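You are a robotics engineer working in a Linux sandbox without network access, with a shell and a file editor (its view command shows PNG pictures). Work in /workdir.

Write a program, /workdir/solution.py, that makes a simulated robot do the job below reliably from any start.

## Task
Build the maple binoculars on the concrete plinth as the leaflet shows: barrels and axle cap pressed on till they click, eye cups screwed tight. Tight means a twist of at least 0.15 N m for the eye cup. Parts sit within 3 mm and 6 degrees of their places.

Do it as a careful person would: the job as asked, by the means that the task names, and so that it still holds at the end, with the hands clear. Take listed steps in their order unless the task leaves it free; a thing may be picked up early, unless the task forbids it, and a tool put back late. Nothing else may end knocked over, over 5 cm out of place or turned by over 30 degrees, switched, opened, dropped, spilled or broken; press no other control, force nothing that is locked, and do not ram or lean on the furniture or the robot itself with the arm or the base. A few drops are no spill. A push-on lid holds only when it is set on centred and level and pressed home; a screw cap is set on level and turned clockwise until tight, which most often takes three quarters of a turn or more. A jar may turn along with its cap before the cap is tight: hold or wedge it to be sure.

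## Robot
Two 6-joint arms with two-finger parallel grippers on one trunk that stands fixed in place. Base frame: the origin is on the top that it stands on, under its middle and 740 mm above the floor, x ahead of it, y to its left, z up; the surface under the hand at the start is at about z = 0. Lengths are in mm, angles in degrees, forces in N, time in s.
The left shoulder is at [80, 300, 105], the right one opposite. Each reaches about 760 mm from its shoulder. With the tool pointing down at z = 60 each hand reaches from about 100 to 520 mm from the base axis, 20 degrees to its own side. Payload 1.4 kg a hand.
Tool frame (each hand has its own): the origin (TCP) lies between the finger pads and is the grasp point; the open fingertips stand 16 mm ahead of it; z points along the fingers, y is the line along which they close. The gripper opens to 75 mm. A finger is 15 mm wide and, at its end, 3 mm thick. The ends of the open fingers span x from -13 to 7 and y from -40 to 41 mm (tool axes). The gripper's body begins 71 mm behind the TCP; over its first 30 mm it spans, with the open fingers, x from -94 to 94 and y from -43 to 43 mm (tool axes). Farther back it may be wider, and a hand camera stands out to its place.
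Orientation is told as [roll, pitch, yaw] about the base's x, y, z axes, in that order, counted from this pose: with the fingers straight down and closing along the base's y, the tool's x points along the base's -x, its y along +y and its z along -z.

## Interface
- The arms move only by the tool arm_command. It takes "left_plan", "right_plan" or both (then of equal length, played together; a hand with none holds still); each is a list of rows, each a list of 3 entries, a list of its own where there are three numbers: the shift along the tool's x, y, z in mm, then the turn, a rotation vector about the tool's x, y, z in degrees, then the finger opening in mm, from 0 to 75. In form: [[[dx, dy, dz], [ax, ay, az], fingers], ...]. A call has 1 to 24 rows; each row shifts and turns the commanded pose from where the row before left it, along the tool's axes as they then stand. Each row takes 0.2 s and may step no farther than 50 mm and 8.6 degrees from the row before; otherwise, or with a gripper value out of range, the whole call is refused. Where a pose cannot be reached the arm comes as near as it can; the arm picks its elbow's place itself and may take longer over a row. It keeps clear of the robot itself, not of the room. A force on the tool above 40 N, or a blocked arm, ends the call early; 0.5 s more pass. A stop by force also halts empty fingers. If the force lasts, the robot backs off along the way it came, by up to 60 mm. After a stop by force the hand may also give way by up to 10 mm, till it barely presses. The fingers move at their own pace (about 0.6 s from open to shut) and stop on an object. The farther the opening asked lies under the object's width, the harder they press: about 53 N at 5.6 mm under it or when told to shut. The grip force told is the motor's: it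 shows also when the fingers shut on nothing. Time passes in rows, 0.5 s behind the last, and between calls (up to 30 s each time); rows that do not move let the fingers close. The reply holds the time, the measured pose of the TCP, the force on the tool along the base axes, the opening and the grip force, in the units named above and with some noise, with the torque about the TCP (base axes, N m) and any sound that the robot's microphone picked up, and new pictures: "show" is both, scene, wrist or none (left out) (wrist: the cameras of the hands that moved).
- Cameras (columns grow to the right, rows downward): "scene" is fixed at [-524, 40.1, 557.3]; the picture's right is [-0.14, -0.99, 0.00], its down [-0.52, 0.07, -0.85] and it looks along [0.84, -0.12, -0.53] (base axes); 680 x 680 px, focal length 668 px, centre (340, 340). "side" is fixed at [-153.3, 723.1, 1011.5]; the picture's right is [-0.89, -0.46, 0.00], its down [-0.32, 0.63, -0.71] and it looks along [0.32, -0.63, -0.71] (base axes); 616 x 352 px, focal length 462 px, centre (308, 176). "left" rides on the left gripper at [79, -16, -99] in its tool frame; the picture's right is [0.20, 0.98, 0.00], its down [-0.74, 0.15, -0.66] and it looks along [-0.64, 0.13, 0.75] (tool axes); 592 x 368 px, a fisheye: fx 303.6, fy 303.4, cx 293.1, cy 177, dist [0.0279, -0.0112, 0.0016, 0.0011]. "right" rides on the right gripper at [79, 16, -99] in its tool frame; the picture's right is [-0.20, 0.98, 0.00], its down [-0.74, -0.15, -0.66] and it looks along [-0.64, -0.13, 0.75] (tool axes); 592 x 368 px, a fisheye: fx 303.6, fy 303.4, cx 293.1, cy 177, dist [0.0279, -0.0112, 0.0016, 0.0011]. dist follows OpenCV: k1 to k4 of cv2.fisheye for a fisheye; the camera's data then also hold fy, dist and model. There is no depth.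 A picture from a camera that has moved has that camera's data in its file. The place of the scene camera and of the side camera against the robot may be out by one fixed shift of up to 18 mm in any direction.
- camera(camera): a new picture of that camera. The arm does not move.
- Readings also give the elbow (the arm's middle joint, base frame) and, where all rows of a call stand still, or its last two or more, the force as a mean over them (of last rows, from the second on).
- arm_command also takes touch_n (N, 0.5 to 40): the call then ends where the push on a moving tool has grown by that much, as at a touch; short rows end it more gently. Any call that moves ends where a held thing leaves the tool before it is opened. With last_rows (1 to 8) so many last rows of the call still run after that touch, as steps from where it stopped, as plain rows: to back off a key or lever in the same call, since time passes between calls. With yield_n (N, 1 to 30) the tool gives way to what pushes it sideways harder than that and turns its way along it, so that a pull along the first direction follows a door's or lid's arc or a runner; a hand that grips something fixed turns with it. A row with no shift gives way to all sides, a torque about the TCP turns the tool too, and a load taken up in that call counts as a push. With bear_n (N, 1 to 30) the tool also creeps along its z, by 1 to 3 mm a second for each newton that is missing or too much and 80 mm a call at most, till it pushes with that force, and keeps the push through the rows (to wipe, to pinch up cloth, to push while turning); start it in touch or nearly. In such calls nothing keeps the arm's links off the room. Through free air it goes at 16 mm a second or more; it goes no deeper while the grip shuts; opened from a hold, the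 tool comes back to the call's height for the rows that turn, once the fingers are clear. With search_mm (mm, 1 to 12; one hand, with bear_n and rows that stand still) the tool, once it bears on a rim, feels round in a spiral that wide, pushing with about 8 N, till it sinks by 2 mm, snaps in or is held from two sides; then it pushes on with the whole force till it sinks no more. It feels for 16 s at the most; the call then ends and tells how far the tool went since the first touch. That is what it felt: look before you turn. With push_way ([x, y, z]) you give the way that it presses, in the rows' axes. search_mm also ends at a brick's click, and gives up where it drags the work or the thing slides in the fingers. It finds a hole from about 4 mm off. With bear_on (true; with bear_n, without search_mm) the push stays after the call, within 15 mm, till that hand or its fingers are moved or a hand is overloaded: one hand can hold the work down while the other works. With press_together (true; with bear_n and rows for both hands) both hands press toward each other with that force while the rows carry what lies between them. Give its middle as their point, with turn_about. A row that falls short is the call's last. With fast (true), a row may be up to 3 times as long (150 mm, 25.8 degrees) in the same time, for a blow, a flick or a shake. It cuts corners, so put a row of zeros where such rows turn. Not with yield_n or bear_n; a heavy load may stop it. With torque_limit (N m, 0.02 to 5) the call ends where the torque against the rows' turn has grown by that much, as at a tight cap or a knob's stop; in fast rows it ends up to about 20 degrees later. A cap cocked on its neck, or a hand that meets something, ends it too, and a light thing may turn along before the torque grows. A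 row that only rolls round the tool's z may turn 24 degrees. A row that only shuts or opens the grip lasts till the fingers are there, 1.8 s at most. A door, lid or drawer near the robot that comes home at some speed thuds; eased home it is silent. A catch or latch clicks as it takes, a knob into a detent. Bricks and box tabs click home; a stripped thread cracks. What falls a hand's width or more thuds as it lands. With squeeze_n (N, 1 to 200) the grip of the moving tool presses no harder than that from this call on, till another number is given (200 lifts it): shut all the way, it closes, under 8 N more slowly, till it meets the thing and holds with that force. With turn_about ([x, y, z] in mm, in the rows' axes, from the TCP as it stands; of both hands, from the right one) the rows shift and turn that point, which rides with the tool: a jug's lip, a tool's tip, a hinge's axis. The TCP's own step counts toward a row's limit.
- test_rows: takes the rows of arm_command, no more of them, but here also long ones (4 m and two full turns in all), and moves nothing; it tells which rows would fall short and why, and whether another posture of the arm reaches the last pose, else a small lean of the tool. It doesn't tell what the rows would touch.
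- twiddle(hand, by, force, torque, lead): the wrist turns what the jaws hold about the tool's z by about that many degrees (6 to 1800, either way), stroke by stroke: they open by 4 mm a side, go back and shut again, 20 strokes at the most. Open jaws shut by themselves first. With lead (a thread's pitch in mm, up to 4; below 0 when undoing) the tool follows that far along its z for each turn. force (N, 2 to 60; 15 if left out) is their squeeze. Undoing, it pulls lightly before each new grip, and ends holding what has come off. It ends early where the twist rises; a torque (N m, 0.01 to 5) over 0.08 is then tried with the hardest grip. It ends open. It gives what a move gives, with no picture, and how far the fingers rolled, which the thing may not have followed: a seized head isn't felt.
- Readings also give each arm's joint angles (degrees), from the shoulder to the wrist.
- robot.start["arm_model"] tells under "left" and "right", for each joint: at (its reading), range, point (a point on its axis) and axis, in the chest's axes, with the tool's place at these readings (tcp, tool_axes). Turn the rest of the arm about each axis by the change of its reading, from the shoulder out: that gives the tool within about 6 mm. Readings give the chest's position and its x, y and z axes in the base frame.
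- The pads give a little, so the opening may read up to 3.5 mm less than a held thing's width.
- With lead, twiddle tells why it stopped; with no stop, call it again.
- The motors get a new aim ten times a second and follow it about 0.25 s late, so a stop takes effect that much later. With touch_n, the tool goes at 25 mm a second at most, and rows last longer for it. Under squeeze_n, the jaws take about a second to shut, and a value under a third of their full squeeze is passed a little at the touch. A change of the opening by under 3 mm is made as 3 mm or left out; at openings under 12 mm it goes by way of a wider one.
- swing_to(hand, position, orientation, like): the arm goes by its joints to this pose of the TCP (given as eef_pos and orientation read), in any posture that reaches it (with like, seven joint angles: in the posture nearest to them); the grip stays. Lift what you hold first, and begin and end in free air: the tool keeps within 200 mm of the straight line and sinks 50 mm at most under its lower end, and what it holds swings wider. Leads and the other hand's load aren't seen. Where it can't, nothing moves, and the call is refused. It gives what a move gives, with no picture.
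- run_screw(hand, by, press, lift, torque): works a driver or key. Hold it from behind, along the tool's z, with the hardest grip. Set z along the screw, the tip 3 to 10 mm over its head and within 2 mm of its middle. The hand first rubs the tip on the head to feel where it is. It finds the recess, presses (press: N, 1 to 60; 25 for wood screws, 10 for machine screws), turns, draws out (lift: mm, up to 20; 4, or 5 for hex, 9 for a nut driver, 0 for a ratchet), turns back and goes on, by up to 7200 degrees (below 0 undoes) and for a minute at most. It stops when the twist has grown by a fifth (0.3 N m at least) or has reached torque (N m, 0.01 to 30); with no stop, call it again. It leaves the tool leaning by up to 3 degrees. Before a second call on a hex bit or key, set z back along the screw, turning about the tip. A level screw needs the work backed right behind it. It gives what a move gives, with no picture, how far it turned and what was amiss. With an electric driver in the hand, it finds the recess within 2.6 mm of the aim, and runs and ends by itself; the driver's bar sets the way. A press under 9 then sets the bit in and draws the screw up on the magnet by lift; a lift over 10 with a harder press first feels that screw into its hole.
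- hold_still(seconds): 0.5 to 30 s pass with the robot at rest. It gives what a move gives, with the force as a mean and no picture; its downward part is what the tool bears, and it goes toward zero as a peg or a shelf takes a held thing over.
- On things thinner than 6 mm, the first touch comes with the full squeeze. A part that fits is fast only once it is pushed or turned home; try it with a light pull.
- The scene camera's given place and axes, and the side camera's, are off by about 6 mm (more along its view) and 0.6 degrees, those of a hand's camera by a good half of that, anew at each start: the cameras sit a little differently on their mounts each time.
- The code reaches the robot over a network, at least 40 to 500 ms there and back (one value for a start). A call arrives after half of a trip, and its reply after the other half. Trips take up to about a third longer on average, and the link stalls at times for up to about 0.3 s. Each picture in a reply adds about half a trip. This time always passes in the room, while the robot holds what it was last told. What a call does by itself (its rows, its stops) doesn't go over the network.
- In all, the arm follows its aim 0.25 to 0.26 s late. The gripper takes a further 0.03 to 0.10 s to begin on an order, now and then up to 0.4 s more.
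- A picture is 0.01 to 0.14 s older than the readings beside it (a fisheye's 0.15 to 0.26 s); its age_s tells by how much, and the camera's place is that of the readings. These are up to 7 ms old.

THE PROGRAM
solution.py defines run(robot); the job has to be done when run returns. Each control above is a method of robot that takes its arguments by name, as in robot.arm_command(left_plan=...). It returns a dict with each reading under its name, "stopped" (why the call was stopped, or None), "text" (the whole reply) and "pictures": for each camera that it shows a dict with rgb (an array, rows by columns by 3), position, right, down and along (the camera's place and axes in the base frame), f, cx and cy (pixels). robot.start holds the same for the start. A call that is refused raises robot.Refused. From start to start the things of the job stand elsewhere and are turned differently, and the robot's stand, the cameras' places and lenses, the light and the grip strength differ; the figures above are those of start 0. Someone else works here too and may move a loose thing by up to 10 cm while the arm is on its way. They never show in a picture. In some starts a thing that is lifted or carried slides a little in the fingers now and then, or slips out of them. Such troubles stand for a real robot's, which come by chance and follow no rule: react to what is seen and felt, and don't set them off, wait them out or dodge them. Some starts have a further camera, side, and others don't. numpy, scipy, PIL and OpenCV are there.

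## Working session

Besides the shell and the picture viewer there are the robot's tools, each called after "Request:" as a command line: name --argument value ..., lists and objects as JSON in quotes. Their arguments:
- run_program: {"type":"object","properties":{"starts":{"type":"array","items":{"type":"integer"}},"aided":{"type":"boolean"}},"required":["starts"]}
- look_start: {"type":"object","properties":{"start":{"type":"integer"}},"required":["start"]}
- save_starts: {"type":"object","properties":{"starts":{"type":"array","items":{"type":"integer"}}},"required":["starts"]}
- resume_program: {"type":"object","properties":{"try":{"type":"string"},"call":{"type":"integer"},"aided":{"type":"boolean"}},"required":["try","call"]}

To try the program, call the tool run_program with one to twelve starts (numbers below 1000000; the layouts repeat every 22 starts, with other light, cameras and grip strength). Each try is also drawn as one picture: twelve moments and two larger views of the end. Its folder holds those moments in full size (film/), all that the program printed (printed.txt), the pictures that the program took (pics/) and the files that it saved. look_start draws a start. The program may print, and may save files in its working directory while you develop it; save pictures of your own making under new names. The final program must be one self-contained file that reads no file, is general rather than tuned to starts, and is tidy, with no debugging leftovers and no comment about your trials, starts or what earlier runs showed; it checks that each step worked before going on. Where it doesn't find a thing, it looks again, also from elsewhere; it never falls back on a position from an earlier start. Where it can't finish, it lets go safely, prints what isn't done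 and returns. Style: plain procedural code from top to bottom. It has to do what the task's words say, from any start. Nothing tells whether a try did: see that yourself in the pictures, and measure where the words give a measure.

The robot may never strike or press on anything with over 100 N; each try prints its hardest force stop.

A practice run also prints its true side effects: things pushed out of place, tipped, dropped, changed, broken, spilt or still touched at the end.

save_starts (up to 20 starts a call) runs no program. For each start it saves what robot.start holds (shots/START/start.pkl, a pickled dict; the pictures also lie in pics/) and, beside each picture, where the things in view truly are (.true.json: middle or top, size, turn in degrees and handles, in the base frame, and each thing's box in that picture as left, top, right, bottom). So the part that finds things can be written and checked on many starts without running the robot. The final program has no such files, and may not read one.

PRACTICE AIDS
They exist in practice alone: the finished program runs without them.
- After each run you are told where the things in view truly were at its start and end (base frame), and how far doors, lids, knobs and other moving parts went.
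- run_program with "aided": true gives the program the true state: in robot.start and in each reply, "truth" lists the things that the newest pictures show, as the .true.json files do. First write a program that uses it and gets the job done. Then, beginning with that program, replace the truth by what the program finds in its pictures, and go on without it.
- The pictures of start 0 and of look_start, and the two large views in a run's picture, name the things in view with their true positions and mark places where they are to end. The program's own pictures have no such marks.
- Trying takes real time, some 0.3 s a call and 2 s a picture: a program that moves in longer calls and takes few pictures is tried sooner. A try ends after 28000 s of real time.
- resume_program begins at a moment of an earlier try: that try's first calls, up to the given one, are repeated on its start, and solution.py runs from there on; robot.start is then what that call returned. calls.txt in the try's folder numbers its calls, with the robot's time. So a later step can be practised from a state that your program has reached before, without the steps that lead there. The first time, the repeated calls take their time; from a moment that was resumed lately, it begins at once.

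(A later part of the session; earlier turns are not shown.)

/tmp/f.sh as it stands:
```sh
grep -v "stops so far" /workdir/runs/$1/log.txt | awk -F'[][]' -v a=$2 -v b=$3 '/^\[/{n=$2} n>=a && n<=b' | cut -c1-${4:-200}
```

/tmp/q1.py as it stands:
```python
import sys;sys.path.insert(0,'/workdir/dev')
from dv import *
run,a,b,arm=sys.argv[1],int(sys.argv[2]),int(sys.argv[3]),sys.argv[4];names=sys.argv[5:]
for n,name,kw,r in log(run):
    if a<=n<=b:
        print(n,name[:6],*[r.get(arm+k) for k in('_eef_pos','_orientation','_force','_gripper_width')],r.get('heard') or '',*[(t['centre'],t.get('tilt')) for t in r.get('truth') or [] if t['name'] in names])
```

Request:
run_program --starts '[128,129,88,89,90,91,92,93,94,95,96,97]' --aided true

```text
start 128: the program ran to its end; ended at 1852 s after 1084 calls; force stops 0; side effects: none; picture: runs/047_start128/film.png
truly, at the start (base frame, mm): concrete plinth middle [257.0, -93.0, 16.0], turned 28.0 degrees; axle bridge middle [448.0, 15.0, 37.0], turned -113.0 degrees; eyepiece yoke middle [443.0, -143.0, 6.0], turned 166.0 degrees; lens hood middle [413.0, 169.0, 17.0], turned -62.0 degrees; objective lens middle [262.0, 66.0, 8.0], turned -82.0 degrees; prism housing middle [156.0, 130.0, 39.0], turned 60.0 degrees; lens hood middle [399.0, -453.0, 17.0], turned 12.0 degrees; objective lens middle [595.0, -391.0, 8.0], turned 138.0 degrees; prism housing middle [295.0, -433.0, 39.0], turned 147.0 degrees; long eyepiece middle [326.0, 215.0, 13.0], turned -134.0 degrees; short eyepiece middle [374.0, -384.0, 7.0], turned -148.0 degrees; dioptre ring middle [440.0, -382.0, 6.0], turned -70.0 degrees; focus ring middle [485.0, 207.0, 7.0], turned 150.0 degrees; maple barrel middle [318.0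, -290.0, 24.0], turned 60.0 degrees; eye cup middle [387.0, 269.0, 9.0], turned 171.0 degrees; maple barrel middle [178.0, -258.0, 24.0], turned 116.0 degrees
truly, at the end (base frame, mm): concrete plinth middle [257.0, -93.0, 16.0], turned 28.0 degrees; axle bridge middle [257.0, -92.0, 137.0], turned -151.0 degrees; eyepiece yoke middle [257.0, -92.0, 147.0], turned -149.0 degrees; lens hood middle [302.0, -67.0, 39.0], turned -96.0 degrees; objective lens middle [211.0, -117.0, 56.0], turned -157.0 degrees; prism housing middle [297.0, -71.0, 149.0], turned 25.0 degrees; lens hood middle [211.0, -118.0, 39.0], turned 98.0 degrees; objective lens middle [303.0, -67.0, 56.0], turned -177.0 degrees; prism housing middle [217.0, -114.0, 149.0], turned -154.0 degrees; long eyepiece middle [230.0, -109.0, 166.0], turned 170.0 degrees; short eyepiece middle [284.0, -77.0, 172.0], turned -41.0 degrees; dioptre ring middle [284.0, -77.0, 159.0], turned -32.0 degrees; focus ring middle [257.0, -93.0, 159.0], turned -32.0 degrees; maple barrel middle [211.0, -118.0, 86.0], turned -96.0 degrees; eye cup middle [284.0, -76.0, 188.0], turned -89.0 degrees; maple barrel middle [302.0, -67.0, 86.0], turned -8.0 degrees
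235 Trying again: the right arm was stopped on its way.
237 Trying again: the barrel has slipped out.
1084 The binoculars are built.
calls 1084 looks 248 real 2737 cpu 61 ['#235 stopped in row 7 (right hand): the held thing left the tool; the ']

start 129: the program ran to its end; ended at 1691 s after 1011 calls; force stops 0; side effects: none; picture: runs/047_start129/film.png
truly, at the start (base frame, mm): concrete plinth middle [413.0, -288.0, 16.0], turned -45.0 degrees; axle bridge middle [256.0, 47.0, 37.0], turned -173.0 degrees; eyepiece yoke middle [578.0, -297.0, 6.0], turned -64.0 degrees; lens hood middle [322.0, -66.0, 17.0], turned -126.0 degrees; objective lens middle [66.0, 70.0, 8.0], turned -16.0 degrees; prism housing middle [239.0, 209.0, 39.0], turned 37.0 degrees; lens hood middle [304.0, -380.0, 17.0], turned 179.0 degrees; objective lens middle [584.0, -590.0, 8.0], turned 82.0 degrees; prism housing middle [689.0, -413.0, 39.0], turned -132.0 degrees; long eyepiece middle [189.0, 119.0, 13.0], turned -7.0 degrees; short eyepiece middle [576.0, -207.0, 7.0], turned -58.0 degrees; dioptre ring middle [710.0, -308.0, 6.0], turned -58.0 degrees; focus ring middle [192.0, -105.0, 7.0], turned 172.0 degrees; maple barrel middle [195.0, -227.0, 24.0], turned -119.0 degrees; eye cup middle [312.0, -170.0, 9.0], turned -44.0 degrees; maple barrel middle [455.0, -155.0, 24.0], turned -109.0 degrees
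truly, at the end (base frame, mm): concrete plinth middle [413.0, -288.0, 16.0], turned -46.0 degrees; axle bridge middle [414.0, -288.0, 137.0], turned 135.0 degrees; eyepiece yoke middle [414.0, -288.0, 148.0], turned -43.0 degrees; lens hood middle [377.0, -251.0, 39.0], turned -154.0 degrees; objective lens middle [376.0, -252.0, 56.0], turned 76.0 degrees; prism housing middle [446.0, -320.0, 149.0], turned -49.0 degrees; lens hood middle [450.0, -325.0, 39.0], turned -105.0 degrees; objective lens middle [451.0, -325.0, 56.0], turned 138.0 degrees; prism housing middle [381.0, -255.0, 149.0], turned 132.0 degrees; long eyepiece middle [391.0, -266.0, 166.0], turned -133.0 degrees; short eyepiece middle [436.0, -310.0, 172.0], turned -80.0 degrees; dioptre ring middle [437.0, -310.0, 159.0], turned -108.0 degrees; focus ring middle [414.0, -288.0, 160.0], turned 20.0 degrees; maple barrel middle [450.0, -325.0, 86.0], turned -79.0 degrees; eye cup middle [437.0, -310.0, 188.0], turned 100.0 degrees; maple barrel middle [377.0, -251.0, 86.0], turned -115.0 degrees
1011 The binoculars are built.
calls 1011 looks 240 real 2439 cpu 62 []

start 88: the program ran to its end; ended at 1708 s after 982 calls; force stops 0; side effects: none; picture: runs/047_start88/film.png
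truly, at the start (base frame, mm): concrete plinth middle [227.0, -72.0, 16.0], turned 133.0 degrees; axle bridge middle [331.0, -27.0, 37.0], turned 118.0 degrees; eyepiece yoke middle [378.0, -261.0, 6.0], turned 28.0 degrees; lens hood middle [64.0, -147.0, 17.0], turned 147.0 degrees; objective lens middle [195.0, 225.0, 8.0], turned -170.0 degrees; prism housing middle [111.0, 93.0, 39.0], turned 2.0 degrees; lens hood middle [280.0, -325.0, 17.0], turned -99.0 degrees; objective lens middle [231.0, -438.0, 8.0], turned 91.0 degrees; prism housing middle [718.0, -339.0, 39.0], turned -155.0 degrees; long eyepiece middle [94.0, -82.0, 13.0], turned 119.0 degrees; short eyepiece middle [495.0, -250.0, 7.0], turned 10.0 degrees; dioptre ring middle [553.0, -333.0, 6.0], turned -95.0 degrees; focus ring middle [233.0, 161.0, 7.0], turned 14.0 degrees; maple barrel middle [181.0, -192.0, 24.0], turned 156.0 degrees; eye cup middle [-13.0, 186.0, 9.0], turned -147.0 degrees; maple barrel middle [703.0, -218.0, 24.0], turned 10.0 degrees
truly, at the end (base frame, mm): concrete plinth middle [227.0, -72.0, 16.0], turned 133.0 degrees; axle bridge middle [226.0, -73.0, 137.0], turned 134.0 degrees; eyepiece yoke middle [226.0, -73.0, 147.0], turned 135.0 degrees; lens hood middle [190.0, -35.0, 39.0], turned 141.0 degrees; objective lens middle [191.0, -35.0, 56.0], turned 85.0 degrees; prism housing middle [195.0, -39.0, 149.0], turned 130.0 degrees; lens hood middle [262.0, -110.0, 39.0], turned -108.0 degrees; objective lens middle [262.0, -110.0, 56.0], turned 103.0 degrees; prism housing middle [257.0, -106.0, 149.0], turned -49.0 degrees; long eyepiece middle [249.0, -95.0, 166.0], turned -164.0 degrees; short eyepiece middle [203.0, -50.0, 172.0], turned 105.0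 degrees; dioptre ring middle [204.0, -50.0, 159.0], turned 10.0 degrees; focus ring middle [226.0, -73.0, 159.0], turned -77.0 degrees; maple barrel middle [262.0, -110.0, 86.0], turned -43.0 degrees; eye cup middle [204.0, -50.0, 188.0], turned 128.0 degrees; maple barrel middle [190.0, -35.0, 86.0], turned -94.0 degrees
812 Trying again: the right arm finds no free way.
823 Trying again: the eye cup is not where it was.
982 The binoculars are built.
calls 982 looks 234 real 2495 cpu 63 []

start 89: the program ran to its end; ended at 1631 s after 974 calls; force stops 0; side effects: none; picture: runs/047_start89/film.png
truly, at the start (base frame, mm): concrete plinth middle [375.0, -214.0, 16.0], turned -47.0 degrees; axle bridge middle [146.0, -5.0, 37.0], turned -45.0 degrees; eyepiece yoke middle [267.0, -102.0, 6.0], turned 16.0 degrees; lens hood middle [182.0, -181.0, 17.0], turned 85.0 degrees; objective lens middle [239.0, -315.0, 8.0], turned -160.0 degrees; prism housing middle [196.0, 150.0, 39.0], turned 116.0 degrees; lens hood middle [356.0, -362.0, 17.0], turned -100.0 degrees; objective lens middle [656.0, -438.0, 8.0], turned 179.0 degrees; prism housing middle [432.0, -437.0, 39.0], turned -148.0 degrees; long eyepiece middle [180.0, 43.0, 13.0], turned -77.0 degrees; short eyepiece middle [620.0, -323.0, 7.0], turned 87.0 degrees; dioptre ring middle [477.0, -199.0, 6.0], turned 118.0 degrees; focus ring middle [69.0, -152.0, 7.0], turned 12.0 degrees; maple barrel middle [271.0, 74.0, 24.0], turned 138.0 degrees; eye cup middle [329.0, 0.0, 9.0], turned -151.0 degrees; maple barrel middle [508.0, -294.0, 24.0], turned -128.0 degrees
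truly, at the end (base frame, mm): concrete plinth middle [375.0, -213.0, 16.0], turned -47.0 degrees; axle bridge middle [375.0, -213.0, 137.0], turned 134.0 degrees; eyepiece yoke middle [376.0, -213.0, 147.0], turned -45.0 degrees; lens hood middle [411.0, -251.0, 39.0], turned 99.0 degrees; objective lens middle [339.0, -175.0, 56.0], turned -89.0 degrees; prism housing middle [407.0, -246.0, 149.0], turned -51.0 degrees; lens hood middle [340.0, -175.0, 39.0], turned -70.0 degrees; objective lens middle [411.0, -251.0, 56.0], turned -89.0 degrees; prism housing middle [344.0, -180.0, 149.0], turned 131.0 degrees; long eyepiece middle [353.0, -190.0, 166.0], turned -176.0 degrees; short eyepiece middle [398.0, -235.0, 172.0], turned 73.0 degrees; dioptre ring middle [398.0, -235.0, 159.0], turned 126.0 degrees; focus ring middle [375.0, -213.0, 159.0], turned 2.0 degrees; maple barrel middle [411.0, -251.0, 86.0], turned 48.0 degrees; eye cup middle [353.0, -190.0, 188.0], turned 16.0 degrees; maple barrel middle [340.0, -175.0, 86.0], turned -94.0 degrees
974 The binoculars are built.
calls 974 looks 236 real 2569 cpu 59 []

start 90: the program ran to its end; ended at 2149 s after 1023 calls; force stops 0; side effects: bn housing1 on the floor; picture: runs/047_start90/film.png
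truly, at the start (base frame, mm): concrete plinth middle [259.0, -258.0, 16.0], turned 140.0 degrees; axle bridge middle [440.0, -168.0, 37.0], turned 137.0 degrees; eyepiece yoke middle [413.0, -326.0, 6.0], turned -99.0 degrees; lens hood middle [123.0, -128.0, 17.0], turned -124.0 degrees; objective lens middle [163.0, -11.0, 8.0], turned 131.0 degrees; prism housing middle [314.0, 43.0, 39.0], turned 45.0 degrees; lens hood middle [605.0, -496.0, 17.0], turned 62.0 degrees; objective lens middle [699.0, -513.0, 8.0], turned -18.0 degrees; prism housing middle [611.0, -335.0, 39.0], turned 131.0 degrees; long eyepiece middle [347.0, -13.0, 13.0], turned 164.0 degrees; short eyepiece middle [757.0, -323.0, 7.0], turned 80.0 degrees; dioptre ring middle [546.0, -307.0, 6.0], turned -1.0 degrees; focus ring middle [205.0, 78.0, 7.0], turned 15.0 degrees; maple barrel middle [295.0, -123.0, 24.0], turned 132.0 degrees; eye cup middle [279.0, 200.0, 9.0], turned -178.0 degrees; maple barrel middle [232.0, -409.0, 24.0], turned -20.0 degrees
truly, at the end (base frame, mm): concrete plinth middle [259.0, -258.0, 16.0], turned 140.0 degrees; axle bridge middle [260.0, -258.0, 138.0], turned 140.0 degrees; eyepiece yoke middle [413.0, -326.0, 6.0], turned -99.0 degrees; lens hood middle [218.0, -225.0, 39.0], turned -143.0 degrees; objective lens middle [298.0, -293.0, 56.0], turned 72.0 degrees; prism housing middle [296.0, -287.0, 150.0], turned -40.0 degrees; lens hood middle [298.0, -292.0, 39.0], turned 20.0 degrees; objective lens middle [219.0, -225.0, 56.0], turned 60.0 degrees; prism housing middle [-744.0, -1033.0, -718.0], turned 7.0 degrees; long eyepiece middle [347.0, -13.0, 13.0], turned 164.0 degrees; short eyepiece middle [684.0, -321.0, 7.0], turned 79.0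 degrees; dioptre ring middle [546.0, -307.0, 6.0], turned -1.0 degrees; focus ring middle [205.0, 78.0, 7.0], turned 15.0 degrees; maple barrel middle [299.0, -292.0, 86.0], turned 123.0 degrees; eye cup middle [279.0, 200.0, 9.0], turned -178.0 degrees; maple barrel middle [219.0, -224.0, 86.0], turned 179.0 degrees
383 Trying again: the right arm was stopped on its way.
385 Trying again: the bridge has slipped out.
473 Trying again: the right arm was stopped on its way.
475 Trying again: the prism housing has slipped out.
569 Trying again: the prism housing is not to be found.
656 Trying again: the prism housing is not to be found.
744 Trying again: the prism housing is not to be found.
835 Trying again: the prism housing is not to be found.
928 Trying again: the prism housing is not to be found.
1023 Trying again: the prism housing is not to be found.
1023 dev budget
calls 1023 looks 279 real 1912 cpu 109 ['#383 stopped in row 6 (right hand): the held thing left the tool; the ', '#473 stopped in row 13 (right hand): the held thing left the tool; the', '#513  the left forearm leant on something, up to 19 N', '#515  the left forearm leant on something, up to 11 N']

start 91: the program ran to its end; ended at 1774 s after 1012 calls; force stops 0; side effects: none; picture: runs/047_start91/film.png
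truly, at the start (base frame, mm): concrete plinth middle [358.0, -205.0, 16.0], turned 122.0 degrees; axle bridge middle [426.0, -83.0, 37.0], turned 161.0 degrees; eyepiece yoke middle [623.0, -346.0, 6.0], turned 51.0 degrees; lens hood middle [271.0, -36.0, 17.0], turned -114.0 degrees; objective lens middle [123.0, 66.0, 8.0], turned -177.0 degrees; prism housing middle [176.0, -117.0, 39.0], turned -170.0 degrees; lens hood middle [222.0, -290.0, 17.0], turned -151.0 degrees; objective lens middle [404.0, -378.0, 8.0], turned 74.0 degrees; prism housing middle [725.0, -298.0, 39.0], turned 38.0 degrees; long eyepiece middle [231.0, 83.0, 13.0], turned 25.0 degrees; short eyepiece middle [600.0, -249.0, 7.0], turned -68.0 degrees; dioptre ring middle [509.0, -286.0, 6.0], turned 28.0 degrees; focus ring middle [160.0, 195.0, 7.0], turned 38.0 degrees; maple barrel middle [349.0, 139.0, 24.0], turned -145.0 degrees; eye cup middle [354.0, 15.0, 9.0], turned 113.0 degrees; maple barrel middle [512.0, -517.0, 24.0], turned -168.0 degrees
truly, at the end (base frame, mm): concrete plinth middle [358.0, -205.0, 16.0], turned 122.0 degrees; axle bridge middle [357.0, -204.0, 137.0], turned 124.0 degrees; eyepiece yoke middle [357.0, -205.0, 148.0], turned -56.0 degrees; lens hood middle [386.0, -248.0, 39.0], turned -135.0 degrees; objective lens middle [329.0, -161.0, 56.0], turned 123.0 degrees; prism housing middle [383.0, -243.0, 149.0], turned -60.0 degrees; lens hood middle [329.0, -161.0, 39.0], turned -70.0 degrees; objective lens middle [387.0, -248.0, 56.0], turned 92.0 degrees; prism housing middle [333.0, -166.0, 149.0], turned 119.0 degrees; long eyepiece middle [375.0, -231.0, 166.0], turned -51.0 degrees; short eyepiece middle [340.0, -178.0, 172.0], turned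 -86.0 degrees; dioptre ring middle [340.0, -178.0, 159.0], turned -26.0 degrees; focus ring middle [358.0, -204.0, 160.0], turned 180.0 degrees; maple barrel middle [329.0, -161.0, 86.0], turned -64.0 degrees; eye cup middle [376.0, -231.0, 188.0], turned -132.0 degrees; maple barrel middle [386.0, -248.0, 86.0], turned -113.0 degrees
1012 The binoculars are built.
calls 1012 looks 249 real 2536 cpu 67 []

start 92: the program ran to its end; ended at 1845 s after 1027 calls; force stops 0; side effects: none; picture: runs/047_start92/film.png
truly, at the start (base frame, mm): concrete plinth middle [376.0, -221.0, 16.0], turned -45.0 degrees; axle bridge middle [398.0, -21.0, 37.0], turned -60.0 degrees; eyepiece yoke middle [759.0, -472.0, 6.0], turned 163.0 degrees; lens hood middle [534.0, -232.0, 17.0], turned -112.0 degrees; objective lens middle [151.0, -212.0, 8.0], turned -78.0 degrees; prism housing middle [208.0, 0.0, 39.0], turned 61.0 degrees; lens hood middle [588.0, -340.0, 17.0], turned 40.0 degrees; objective lens middle [760.0, -277.0, 8.0], turned -135.0 degrees; prism housing middle [262.0, -299.0, 39.0], turned -179.0 degrees; long eyepiece middle [315.0, -54.0, 13.0], turned -163.0 degrees; short eyepiece middle [585.0, -424.0, 7.0], turned -142.0 degrees; dioptre ring middle [450.0, -348.0, 6.0], turned 169.0 degrees; focus ring middle [254.0, -87.0, 7.0], turned 3.0 degrees; maple barrel middle [126.0, 96.0, 24.0], turned 139.0 degrees; eye cup middle [110.0, -7.0, 9.0], turned -71.0 degrees; maple barrel middle [313.0, -371.0, 24.0], turned 53.0 degrees
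truly, at the end (base frame, mm): concrete plinth middle [376.0, -221.0, 16.0], turned -46.0 degrees; axle bridge middle [376.0, -220.0, 137.0], turned 136.0 degrees; eyepiece yoke middle [377.0, -221.0, 147.0], turned 137.0 degrees; lens hood middle [339.0, -184.0, 39.0], turned -120.0 degrees; objective lens middle [339.0, -183.0, 56.0], turned -145.0 degrees; prism housing middle [409.0, -252.0, 149.0], turned -48.0 degrees; lens hood middle [414.0, -257.0, 39.0], turned 58.0 degrees; objective lens middle [413.0, -257.0, 56.0], turned -77.0 degrees; prism housing middle [344.0, -188.0, 149.0], turned 132.0 degrees; long eyepiece middle [353.0, -199.0, 166.0], turned 112.0 degrees; short eyepiece middle [399.0, -242.0, 172.0], turned -129.0 degrees; dioptre ring middle [399.0, -242.0, 159.0], turned 123.0 degrees; focus ring middle [376.0, -220.0, 159.0], turned -20.0 degrees; maple barrel middle [414.0, -257.0, 86.0], turned -42.0 degrees; eye cup middle [353.0, -199.0, 188.0], turned -20.0 degrees; maple barrel middle [339.0, -184.0, 86.0], turned -133.0 degrees
1027 The binoculars are built.
calls 1027 looks 252 real 2761 cpu 64 []

start 93: the program ran to its end; ended at 1719 s after 961 calls; force stops 0; side effects: none; picture: runs/047_start93/film.png
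truly, at the start (base frame, mm): concrete plinth middle [359.0, -176.0, 16.0], turned -121.0 degrees; axle bridge middle [446.0, -51.0, 37.0], turned 128.0 degrees; eyepiece yoke middle [461.0, -230.0, 6.0], turned 55.0 degrees; lens hood middle [323.0, 192.0, 17.0], turned -96.0 degrees; objective lens middle [226.0, 29.0, 8.0], turned 18.0 degrees; prism housing middle [131.0, 80.0, 39.0], turned 70.0 degrees; lens hood middle [396.0, -549.0, 17.0], turned 10.0 degrees; objective lens middle [493.0, -432.0, 8.0], turned -20.0 degrees; prism housing middle [574.0, -237.0, 39.0], turned 32.0 degrees; long eyepiece middle [322.0, 41.0, 13.0], turned 84.0 degrees; short eyepiece middle [625.0, -411.0, 7.0], turned 65.0 degrees; dioptre ring middle [507.0, -330.0, 6.0], turned 138.0 degrees; focus ring middle [244.0, -307.0, 7.0], turned -56.0 degrees; maple barrel middle [260.0, -88.0, 24.0], turned 110.0 degrees; eye cup middle [124.0, -135.0, 9.0], turned 175.0 degrees; maple barrel middle [344.0, -380.0, 24.0], turned -61.0 degrees
truly, at the end (base frame, mm): concrete plinth middle [359.0, -177.0, 16.0], turned -121.0 degrees; axle bridge middle [360.0, -177.0, 137.0], turned -120.0 degrees; eyepiece yoke middle [360.0, -178.0, 148.0], turned 61.0 degrees; lens hood middle [333.0, -222.0, 39.0], turned 104.0 degrees; objective lens middle [385.0, -132.0, 56.0], turned -3.0 degrees; prism housing middle [336.0, -217.0, 149.0], turned -124.0 degrees; lens hood middle [385.0, -132.0, 39.0], turned 69.0 degrees; objective lens middle [334.0, -222.0, 56.0], turned -18.0 degrees; prism housing middle [383.0, -138.0, 149.0], turned 57.0 degrees; long eyepiece middle [375.0, -150.0, 166.0], turned 67.0 degrees; short eyepiece middle [344.0, -206.0, 172.0], turned 108.0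 degrees; dioptre ring middle [345.0, -206.0, 159.0], turned -178.0 degrees; focus ring middle [360.0, -177.0, 160.0], turned 68.0 degrees; maple barrel middle [333.0, -222.0, 86.0], turned -123.0 degrees; eye cup middle [344.0, -206.0, 188.0], turned 149.0 degrees; maple barrel middle [385.0, -132.0, 86.0], turned -114.0 degrees
961 The binoculars are built.
calls 961 looks 234 real 2511 cpu 59 []

start 94: the program ran to its end; ended at 1632 s after 917 calls; force stops 0; side effects: none; picture: runs/047_start94/film.png
truly, at the start (base frame, mm): concrete plinth middle [372.0, -174.0, 16.0], turned -44.0 degrees; axle bridge middle [471.0, -102.0, 37.0], turned 117.0 degrees; eyepiece yoke middle [589.0, -241.0, 6.0], turned 37.0 degrees; lens hood middle [245.0, -81.0, 17.0], turned -60.0 degrees; objective lens middle [276.0, 92.0, 8.0], turned -25.0 degrees; prism housing middle [84.0, 91.0, 39.0], turned -100.0 degrees; lens hood middle [243.0, -328.0, 17.0], turned -111.0 degrees; objective lens middle [652.0, -428.0, 8.0], turned 111.0 degrees; prism housing middle [742.0, -455.0, 39.0], turned -62.0 degrees; long eyepiece middle [318.0, 45.0, 13.0], turned 167.0 degrees; short eyepiece middle [503.0, -474.0, 7.0], turned -33.0 degrees; dioptre ring middle [277.0, -399.0, 6.0], turned 88.0 degrees; focus ring middle [274.0, -10.0, 7.0], turned 25.0 degrees; maple barrel middle [127.0, -23.0, 24.0], turned -160.0 degrees; eye cup middle [86.0, -110.0, 9.0], turned 103.0 degrees; maple barrel middle [165.0, -257.0, 24.0], turned 149.0 degrees
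truly, at the end (base frame, mm): concrete plinth middle [372.0, -174.0, 16.0], turned -44.0 degrees; axle bridge middle [373.0, -173.0, 138.0], turned 137.0 degrees; eyepiece yoke middle [374.0, -173.0, 148.0], turned -41.0 degrees; lens hood middle [334.0, -139.0, 39.0], turned -149.0 degrees; objective lens middle [335.0, -139.0, 56.0], turned -94.0 degrees; prism housing middle [340.0, -142.0, 150.0], turned 135.0 degrees; lens hood middle [411.0, -209.0, 39.0], turned -155.0 degrees; objective lens middle [411.0, -209.0, 56.0], turned 106.0 degrees; prism housing middle [407.0, -205.0, 149.0], turned -47.0 degrees; long eyepiece middle [350.0, -153.0, 167.0], turned 108.0 degrees; short eyepiece middle [398.0, -195.0, 172.0], turned 5.0 degrees; dioptre ring middle [398.0, -195.0, 159.0], turned 25.0 degrees; focus ring middle [374.0, -174.0, 160.0], turned -78.0 degrees; maple barrel middle [411.0, -209.0, 86.0], turned -54.0 degrees; eye cup middle [397.0, -195.0, 188.0], turned 115.0 degrees; maple barrel middle [335.0, -138.0, 86.0], turned 109.0 degrees
101 Trying again: the prism housing is not where it was.
917 The binoculars are built.
calls 917 looks 226 real 2458 cpu 63 []

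start 95: the program ran to its end; ended at 2012 s after 1114 calls; force stops 0; side effects: none; picture: runs/047_start95/film.png
truly, at the start (base frame, mm): concrete plinth middle [386.0, 168.0, 16.0], turned -8.0 degrees; axle bridge middle [456.0, 317.0, 37.0], turned -75.0 degrees; eyepiece yoke middle [344.0, -215.0, 6.0], turned -41.0 degrees; lens hood middle [295.0, 302.0, 17.0], turned -5.0 degrees; objective lens middle [190.0, 169.0, 8.0], turned 170.0 degrees; prism housing middle [298.0, 396.0, 39.0], turned -138.0 degrees; lens hood middle [114.0, -23.0, 17.0], turned -105.0 degrees; objective lens middle [119.0, 88.0, 8.0], turned -139.0 degrees; prism housing middle [442.0, -42.0, 39.0], turned 51.0 degrees; long eyepiece middle [602.0, 504.0, 13.0], turned -57.0 degrees; short eyepiece middle [438.0, -258.0, 7.0], turned 5.0 degrees; dioptre ring middle [455.0, 73.0, 6.0], turned 4.0 degrees; focus ring middle [491.0, 492.0, 7.0], turned 109.0 degrees; maple barrel middle [386.0, 557.0, 24.0], turned -131.0 degrees; eye cup middle [408.0, 449.0, 9.0], turned 151.0 degrees; maple barrel middle [306.0, -79.0, 24.0], turned -162.0 degrees
truly, at the end (base frame, mm): concrete plinth middle [386.0, 168.0, 16.0], turned -9.0 degrees; axle bridge middle [386.0, 169.0, 137.0], turned -7.0 degrees; eyepiece yoke middle [386.0, 169.0, 147.0], turned 174.0 degrees; lens hood middle [335.0, 175.0, 39.0], turned 4.0 degrees; objective lens middle [437.0, 161.0, 56.0], turned -123.0 degrees; prism housing middle [341.0, 175.0, 149.0], turned 169.0 degrees; lens hood middle [437.0, 162.0, 39.0], turned -79.0 degrees; objective lens middle [334.0, 176.0, 56.0], turned -146.0 degrees; prism housing middle [431.0, 162.0, 149.0], turned -12.0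 degrees; long eyepiece middle [354.0, 172.0, 166.0], turned -84.0 degrees; short eyepiece middle [418.0, 165.0, 172.0], turned 100.0 degrees; dioptre ring middle [418.0, 165.0, 159.0], turned -26.0 degrees; focus ring middle [386.0, 168.0, 159.0], turned 78.0 degrees; maple barrel middle [335.0, 175.0, 86.0], turned 86.0 degrees; eye cup middle [354.0, 172.0, 188.0], turned -85.0 degrees; maple barrel middle [437.0, 162.0, 86.0], turned 72.0 degrees
75 Trying again: the left arm was stopped on its way.
77 Trying again: the barrel has slipped out.
94 Trying again: the left arm was stopped on its way.
96 Trying again: the barrel has slipped out.
118 Trying again: the right arm was stopped on its way.
120 Trying again: the barrel has slipped out.
1114 The binoculars are built.
calls 1114 looks 266 real 2915 cpu 65 ['#75 stopped in row 7 (left hand): the held thing left the tool; the co', '#94 stopped in row 14 (left hand): the held thing left the tool; the c', '#118 stopped in row 5 (right hand): the held thing left the tool; the ']

start 96: the program ran to its end; ended at 1786 s after 997 calls; force stops 0; side effects: none; picture: runs/047_start96/film.png
truly, at the start (base frame, mm): concrete plinth middle [338.0, -200.0, 16.0], turned -107.0 degrees; axle bridge middle [478.0, -258.0, 37.0], turned -89.0 degrees; eyepiece yoke middle [508.0, -525.0, 6.0], turned 140.0 degrees; lens hood middle [453.0, 84.0, 17.0], turned -95.0 degrees; objective lens middle [264.0, -18.0, 8.0], turned 65.0 degrees; prism housing middle [579.0, 75.0, 39.0], turned 61.0 degrees; lens hood middle [320.0, -406.0, 17.0], turned 44.0 degrees; objective lens middle [113.0, -579.0, 8.0], turned 149.0 degrees; prism housing middle [408.0, -555.0, 39.0], turned 154.0 degrees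; long eyepiece middle [379.0, 198.0, 13.0], turned 105.0 degrees; short eyepiece middle [314.0, -497.0, 7.0], turned -103.0 degrees; dioptre ring middle [201.0, -264.0, 6.0], turned 131.0 degrees; focus ring middle [456.0, 243.0, 7.0], turned -129.0 degrees; maple barrel middle [416.0, -36.0, 24.0], turned -88.0 degrees; eye cup middle [220.0, -125.0, 9.0], turned 61.0 degrees; maple barrel middle [193.0, -453.0, 24.0], turned 145.0 degrees
truly, at the end (base frame, mm): concrete plinth middle [338.0, -200.0, 16.0], turned -107.0 degrees; axle bridge middle [338.0, -200.0, 137.0], turned -106.0 degrees; eyepiece yoke middle [338.0, -200.0, 147.0], turned -105.0 degrees; lens hood middle [352.0, -150.0, 39.0], turned -122.0 degrees; objective lens middle [323.0, -249.0, 56.0], turned -6.0 degrees; prism housing middle [325.0, -243.0, 149.0], turned -110.0 degrees; lens hood middle [323.0, -250.0, 39.0], turned 73.0 degrees; objective lens middle [353.0, -150.0, 56.0], turned -137.0 degrees; prism housing middle [351.0, -156.0, 149.0], turned 70.0 degrees; long eyepiece middle [346.0, -169.0, 166.0], turned 99.0 degrees; short eyepiece middle [330.0, -230.0, 172.0], turned -78.0 degrees; dioptre ring middle [330.0, -230.0, 159.0], turned -117.0 degrees; focus ring middle [338.0, -200.0, 159.0], turned -117.0 degrees; maple barrel middle [352.0, -150.0, 86.0], turned -74.0 degrees; eye cup middle [330.0, -230.0, 188.0], turned -151.0 degrees; maple barrel middle [323.0, -250.0, 86.0], turned 106.0 degrees
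997 The binoculars are built.
calls 997 looks 247 real 2657 cpu 64 []

start 97: the program ran to its end; ended at 1666 s after 925 calls; force stops 0; side effects: none; picture: runs/047_start97/film.png
truly, at the start (base frame, mm): concrete plinth middle [298.0, -125.0, 16.0], turned -88.0 degrees; axle bridge middle [416.0, -18.0, 37.0], turned 83.0 degrees; eyepiece yoke middle [416.0, -178.0, 6.0], turned -88.0 degrees; lens hood middle [131.0, -14.0, 17.0], turned 30.0 degrees; objective lens middle [283.0, 53.0, 8.0], turned -167.0 degrees; prism housing middle [436.0, 231.0, 39.0], turned 166.0 degrees; lens hood middle [138.0, -139.0, 17.0], turned -56.0 degrees; objective lens middle [186.0, -282.0, 8.0], turned -150.0 degrees; prism housing middle [267.0, -284.0, 39.0], turned 95.0 degrees; short eyepiece middle [460.0, -460.0, 7.0], turned 70.0 degrees; dioptre ring middle [498.0, -352.0, 6.0], turned -89.0 degrees; focus ring middle [459.0, 114.0, 7.0], turned -157.0 degrees; maple barrel middle [342.0, 319.0, 24.0], turned -69.0 degrees; eye cup middle [252.0, 120.0, 9.0], turned -127.0 degrees; maple barrel middle [380.0, -340.0, 24.0], turned -153.0 degrees; eye cup middle [291.0, -360.0, 9.0], turned -157.0 degrees
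truly, at the end (base frame, mm): concrete plinth middle [299.0, -125.0, 16.0], turned -88.0 degrees; axle bridge middle [299.0, -125.0, 137.0], turned 92.0 degrees; eyepiece yoke middle [300.0, -125.0, 148.0], turned -86.0 degrees; lens hood middle [301.0, -177.0, 39.0], turned -1.0 degrees; objective lens middle [297.0, -73.0, 56.0], turned -176.0 degrees; prism housing middle [301.0, -171.0, 149.0], turned -92.0 degrees; lens hood middle [297.0, -73.0, 39.0], turned -45.0 degrees; objective lens middle [301.0, -177.0, 56.0], turned -100.0 degrees; prism housing middle [298.0, -79.0, 149.0], turned 89.0 degrees; long eyepiece middle [298.0, -93.0, 166.0], turned 56.0 degrees; short eyepiece middle [301.0, -157.0, 172.0], turned 146.0 degrees; dioptre ring middle [302.0, -157.0, 159.0], turned -12.0 degrees; focus ring middle [300.0, -125.0, 160.0], turned -124.0 degrees; maple barrel middle [301.0, -177.0, 86.0], turned 59.0 degrees; eye cup middle [301.0, -157.0, 188.0], turned -81.0 degrees; maple barrel middle [297.0, -73.0, 86.0], turned -12.0 degrees
258 Trying again: the right arm was stopped on its way.
260 Trying again: the barrel has slipped out.
925 The binoculars are built.
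calls 925 looks 224 real 2529 cpu 57 ['#258 stopped in row 11 (right hand): the held thing left the tool; the']
```

```bash
cd /workdir; bash /tmp/f.sh 047_start90 366 390 210 | grep -v "settle"; echo ....; bash /tmp/f.sh 047_start90 458 525 210 | grep -v "settle"; python3 /tmp/q1.py 047_start90 464 478 right "prism housing"
```

```text
[368]    press -> al/ac [-1.19 -0.96] over-top -6.2 over-seat 1.1 tilt [1.93 2.29] yaw 0.0 F [-2.5, -1.4, 0.4] w 14.9 True
[368]   engage -> al/ac [-1.19 -0.96] over-top -6.2 over-seat 1.1 tilt [1.93 2.29] yaw 0.0 F [-2.5, -1.4, 0.4] w 14.9
[372]    look r 18  pli0:97 bar10:99 bar8:81
[372]   find_on_guides -> 0.81 [ 0.46 -0.11  0.86  0.  ]
[372] carry_out -> PLACED barrel [ 0.46 -0.11  0.86  0.  ] slant 1.4
[372] carry_out === 6 bridge cpu 41 real 734
[372]  pick right bridge9 at [ 449. -169.] slant 0 w 42 cost 4.7 tilt 17 q [20. 32. 88. 53. 14. 62.] -> [ 269. -260.  102.] slant 0 q [ 13. -16. 118.  68.  13.  52.]
[374]   look r 18  pli0:99 bar10:97 hoo3:71
[377]   look r 18  pli0:98 bri9:95 bar10:99 hoo3:83
[382]   look r 18  pli0:100 bri9:93 bar10:99 hoo3:82
   !! #383 stopped in row 6 (right hand): the held thing left the tool; the commanded pose is now the measured one stopped in row 6 (right hand): the held thing left the tool; the commanded pose is now the meas
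[383] PRINT Trying again: the right arm was stopped on its way.
[385] PRINT Trying again: the bridge has slipped out.
[386] search ['bridge']
[388]  look r 18  pli0:83
[388] carry_out === 6 bridge cpu 42 real 756
[388]  pick right bridge9 at [ 451. -171.] slant 0 w 7 cost 7.9 tilt 25 q [ 17.  20.  99.  37.  -7. -14.] -> [ 269. -260.  102.] slant 0 q [  7. -24. 118.  65. -12. -25.]
[390]   look r 18  
....
[460]   look r 18  pli0:97 bar10:92 hoo13:80 bar8:93 bri9:80
[463]   look r 18  pli0:98 hoo13:78 bar8:99 hou11:91 bri9:86
[471]   look r 18  pli0:98 hoo13:69 bar8:85 hou11:93
   !! #473 stopped in row 13 (right hand): the held thing left the tool; the commanded pose is now the measured one heard: thud | stopped in row 13 (right hand): the held thing left the tool; the commanded pose
[473] PRINT Trying again: the right arm was stopped on its way.
   !! #474  heard: thud
[475] PRINT Trying again: the prism housing has slipped out.
[476] search ['prism housing']
[478]  look r 17  pli0:99 bar10:79 hoo13:62 bar8:93 bri9:92
[480]  look r 17  pli0:93 hou1:98 bar10:97 bri9:85
[484]  look r 17  pli0:91 bar10:96 bar8:90 bri9:98
[487]  look r 17  pli0:93 hou1:93 bar10:96
[490]  look r 17  
[496]  look l 17  
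[501]  look r 17  
[504]  look r 17  pli0:94 hou1:97 bar10:96
[510]  look l 17  pli0:96 bar10:93 hoo13:71 bar8:89 bri9:88
   !! #513  the left forearm leant on something, up to 19 N
[514]  look l 17  
   !! #515  the left forearm leant on something, up to 11 N
[515]  anchor moved [ 0.77 -0.05  0.1  -0.1   0.05  0.04] strain [ 3.57  0.79  0.04 -1.59 -4.15  0.32] -> [-0.61 -0.26  0.06 -0.1  -0.07 -0.13]
[518]  look l 17  pli0:97
   !! #519  the left forearm leant on something, up to 9 N
   !! #520  the left forearm leant on something, up to 9 N
[521]  look l 17  pli0:97
   !! #522  the left forearm leant on something, up to 7 N
464 arm_co [229.7, -436.2, 27.9] [2.3, -12.7, 27.5] [0.8, 0.0, -0.3] 65.7  ([296.0, -287.0, 150.0], 1) ([237.0, -435.0, 39.0], 0)
465 arm_co [229.1, -434.4, 24.6] [3.3, -12.6, 27.2] [0.9, -0.6, -1.8] 65.7  ([296.0, -287.0, 150.0], 1) ([237.0, -435.0, 39.0], 0)
466 arm_co [230.4, -435.7, 28.2] [2.3, -13.0, 27.7] [-0.4, 2.2, 0.0] 65.7  ([296.0, -287.0, 150.0], 1) ([237.0, -435.0, 39.0], 0)
467 arm_co [228.7, -434.5, 23.4] [3.6, -12.5, 27.4] [1.2, -0.7, -2.2] 65.7  ([296.0, -287.0, 150.0], 1) ([237.0, -435.0, 39.0], 0)
468 arm_co [230.6, -436.2, 29.2] [2.0, -13.1, 27.7] [-2.3, 2.6, -0.7] 65.7  ([296.0, -287.0, 150.0], 1) ([237.0, -435.0, 39.0], 0)
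469 arm_co [230.0, -435.5, 27.4] [2.5, -12.9, 27.6] [-0.3, 0.7, -0.6] 65.7  ([296.0, -287.0, 150.0], 1) ([237.0, -435.0, 39.0], 0)
470 arm_co [230.1, -435.6, 27.5] [2.5, -12.9, 27.6] [0.1, 0.1, -0.6] 46.9  ([296.0, -287.0, 150.0], 1) ([238.0, -437.0, 39.0], 0)
471 camera None None None None  ([296.0, -287.0, 150.0], 1) ([238.0, -437.0, 39.0], 0)
472 swing_ [230.1, -435.6, 27.5] [2.5, -12.9, 27.6] [1.4, 1.8, -0.1] 46.9  ([296.0, -287.0, 150.0], 1) ([238.0, -437.0, 39.0], 0)
473 arm_co [231.3, -434.8, 127.9] [2.5, -12.9, 27.7] [-1.0, 0.3, -0.4] 37.0 thud ([296.0, -287.0, 150.0], 1) ([-194.0, -688.0, -576.0], 61)
474 swing_ [231.0, -435.3, 127.9] [2.5, -12.9, 27.6] [0.4, 1.2, -1.0] 37.0 thud ([296.0, -287.0, 150.0], 1) ([-678.0, -1042.0, -700.0], 85)
475 arm_co [231.7, -436.0, 137.7] [2.5, -12.9, 27.6] [1.2, 0.7, -0.3] 37.0  ([296.0, -287.0, 150.0], 1) ([-744.0, -1033.0, -718.0], 90)
476 arm_co [230.5, -438.4, 147.9] [2.4, -13.0, 27.7] [1.1, -0.5, 0.0] 37.0  ([296.0, -287.0, 150.0], 1) ([-744.0, -1033.0, -718.0], 90)
477 arm_co [208.0, -394.1, 130.2] [-4.7, -0.4, 13.6] [-0.7, 0.3, -0.7] 74.9  ([296.0, -287.0, 150.0], 1) ([-744.0, -1033.0, -718.0], 90)
478 camera None None None None  ([296.0, -287.0, 150.0], 1) ([-744.0, -1033.0, -718.0], 90)
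```

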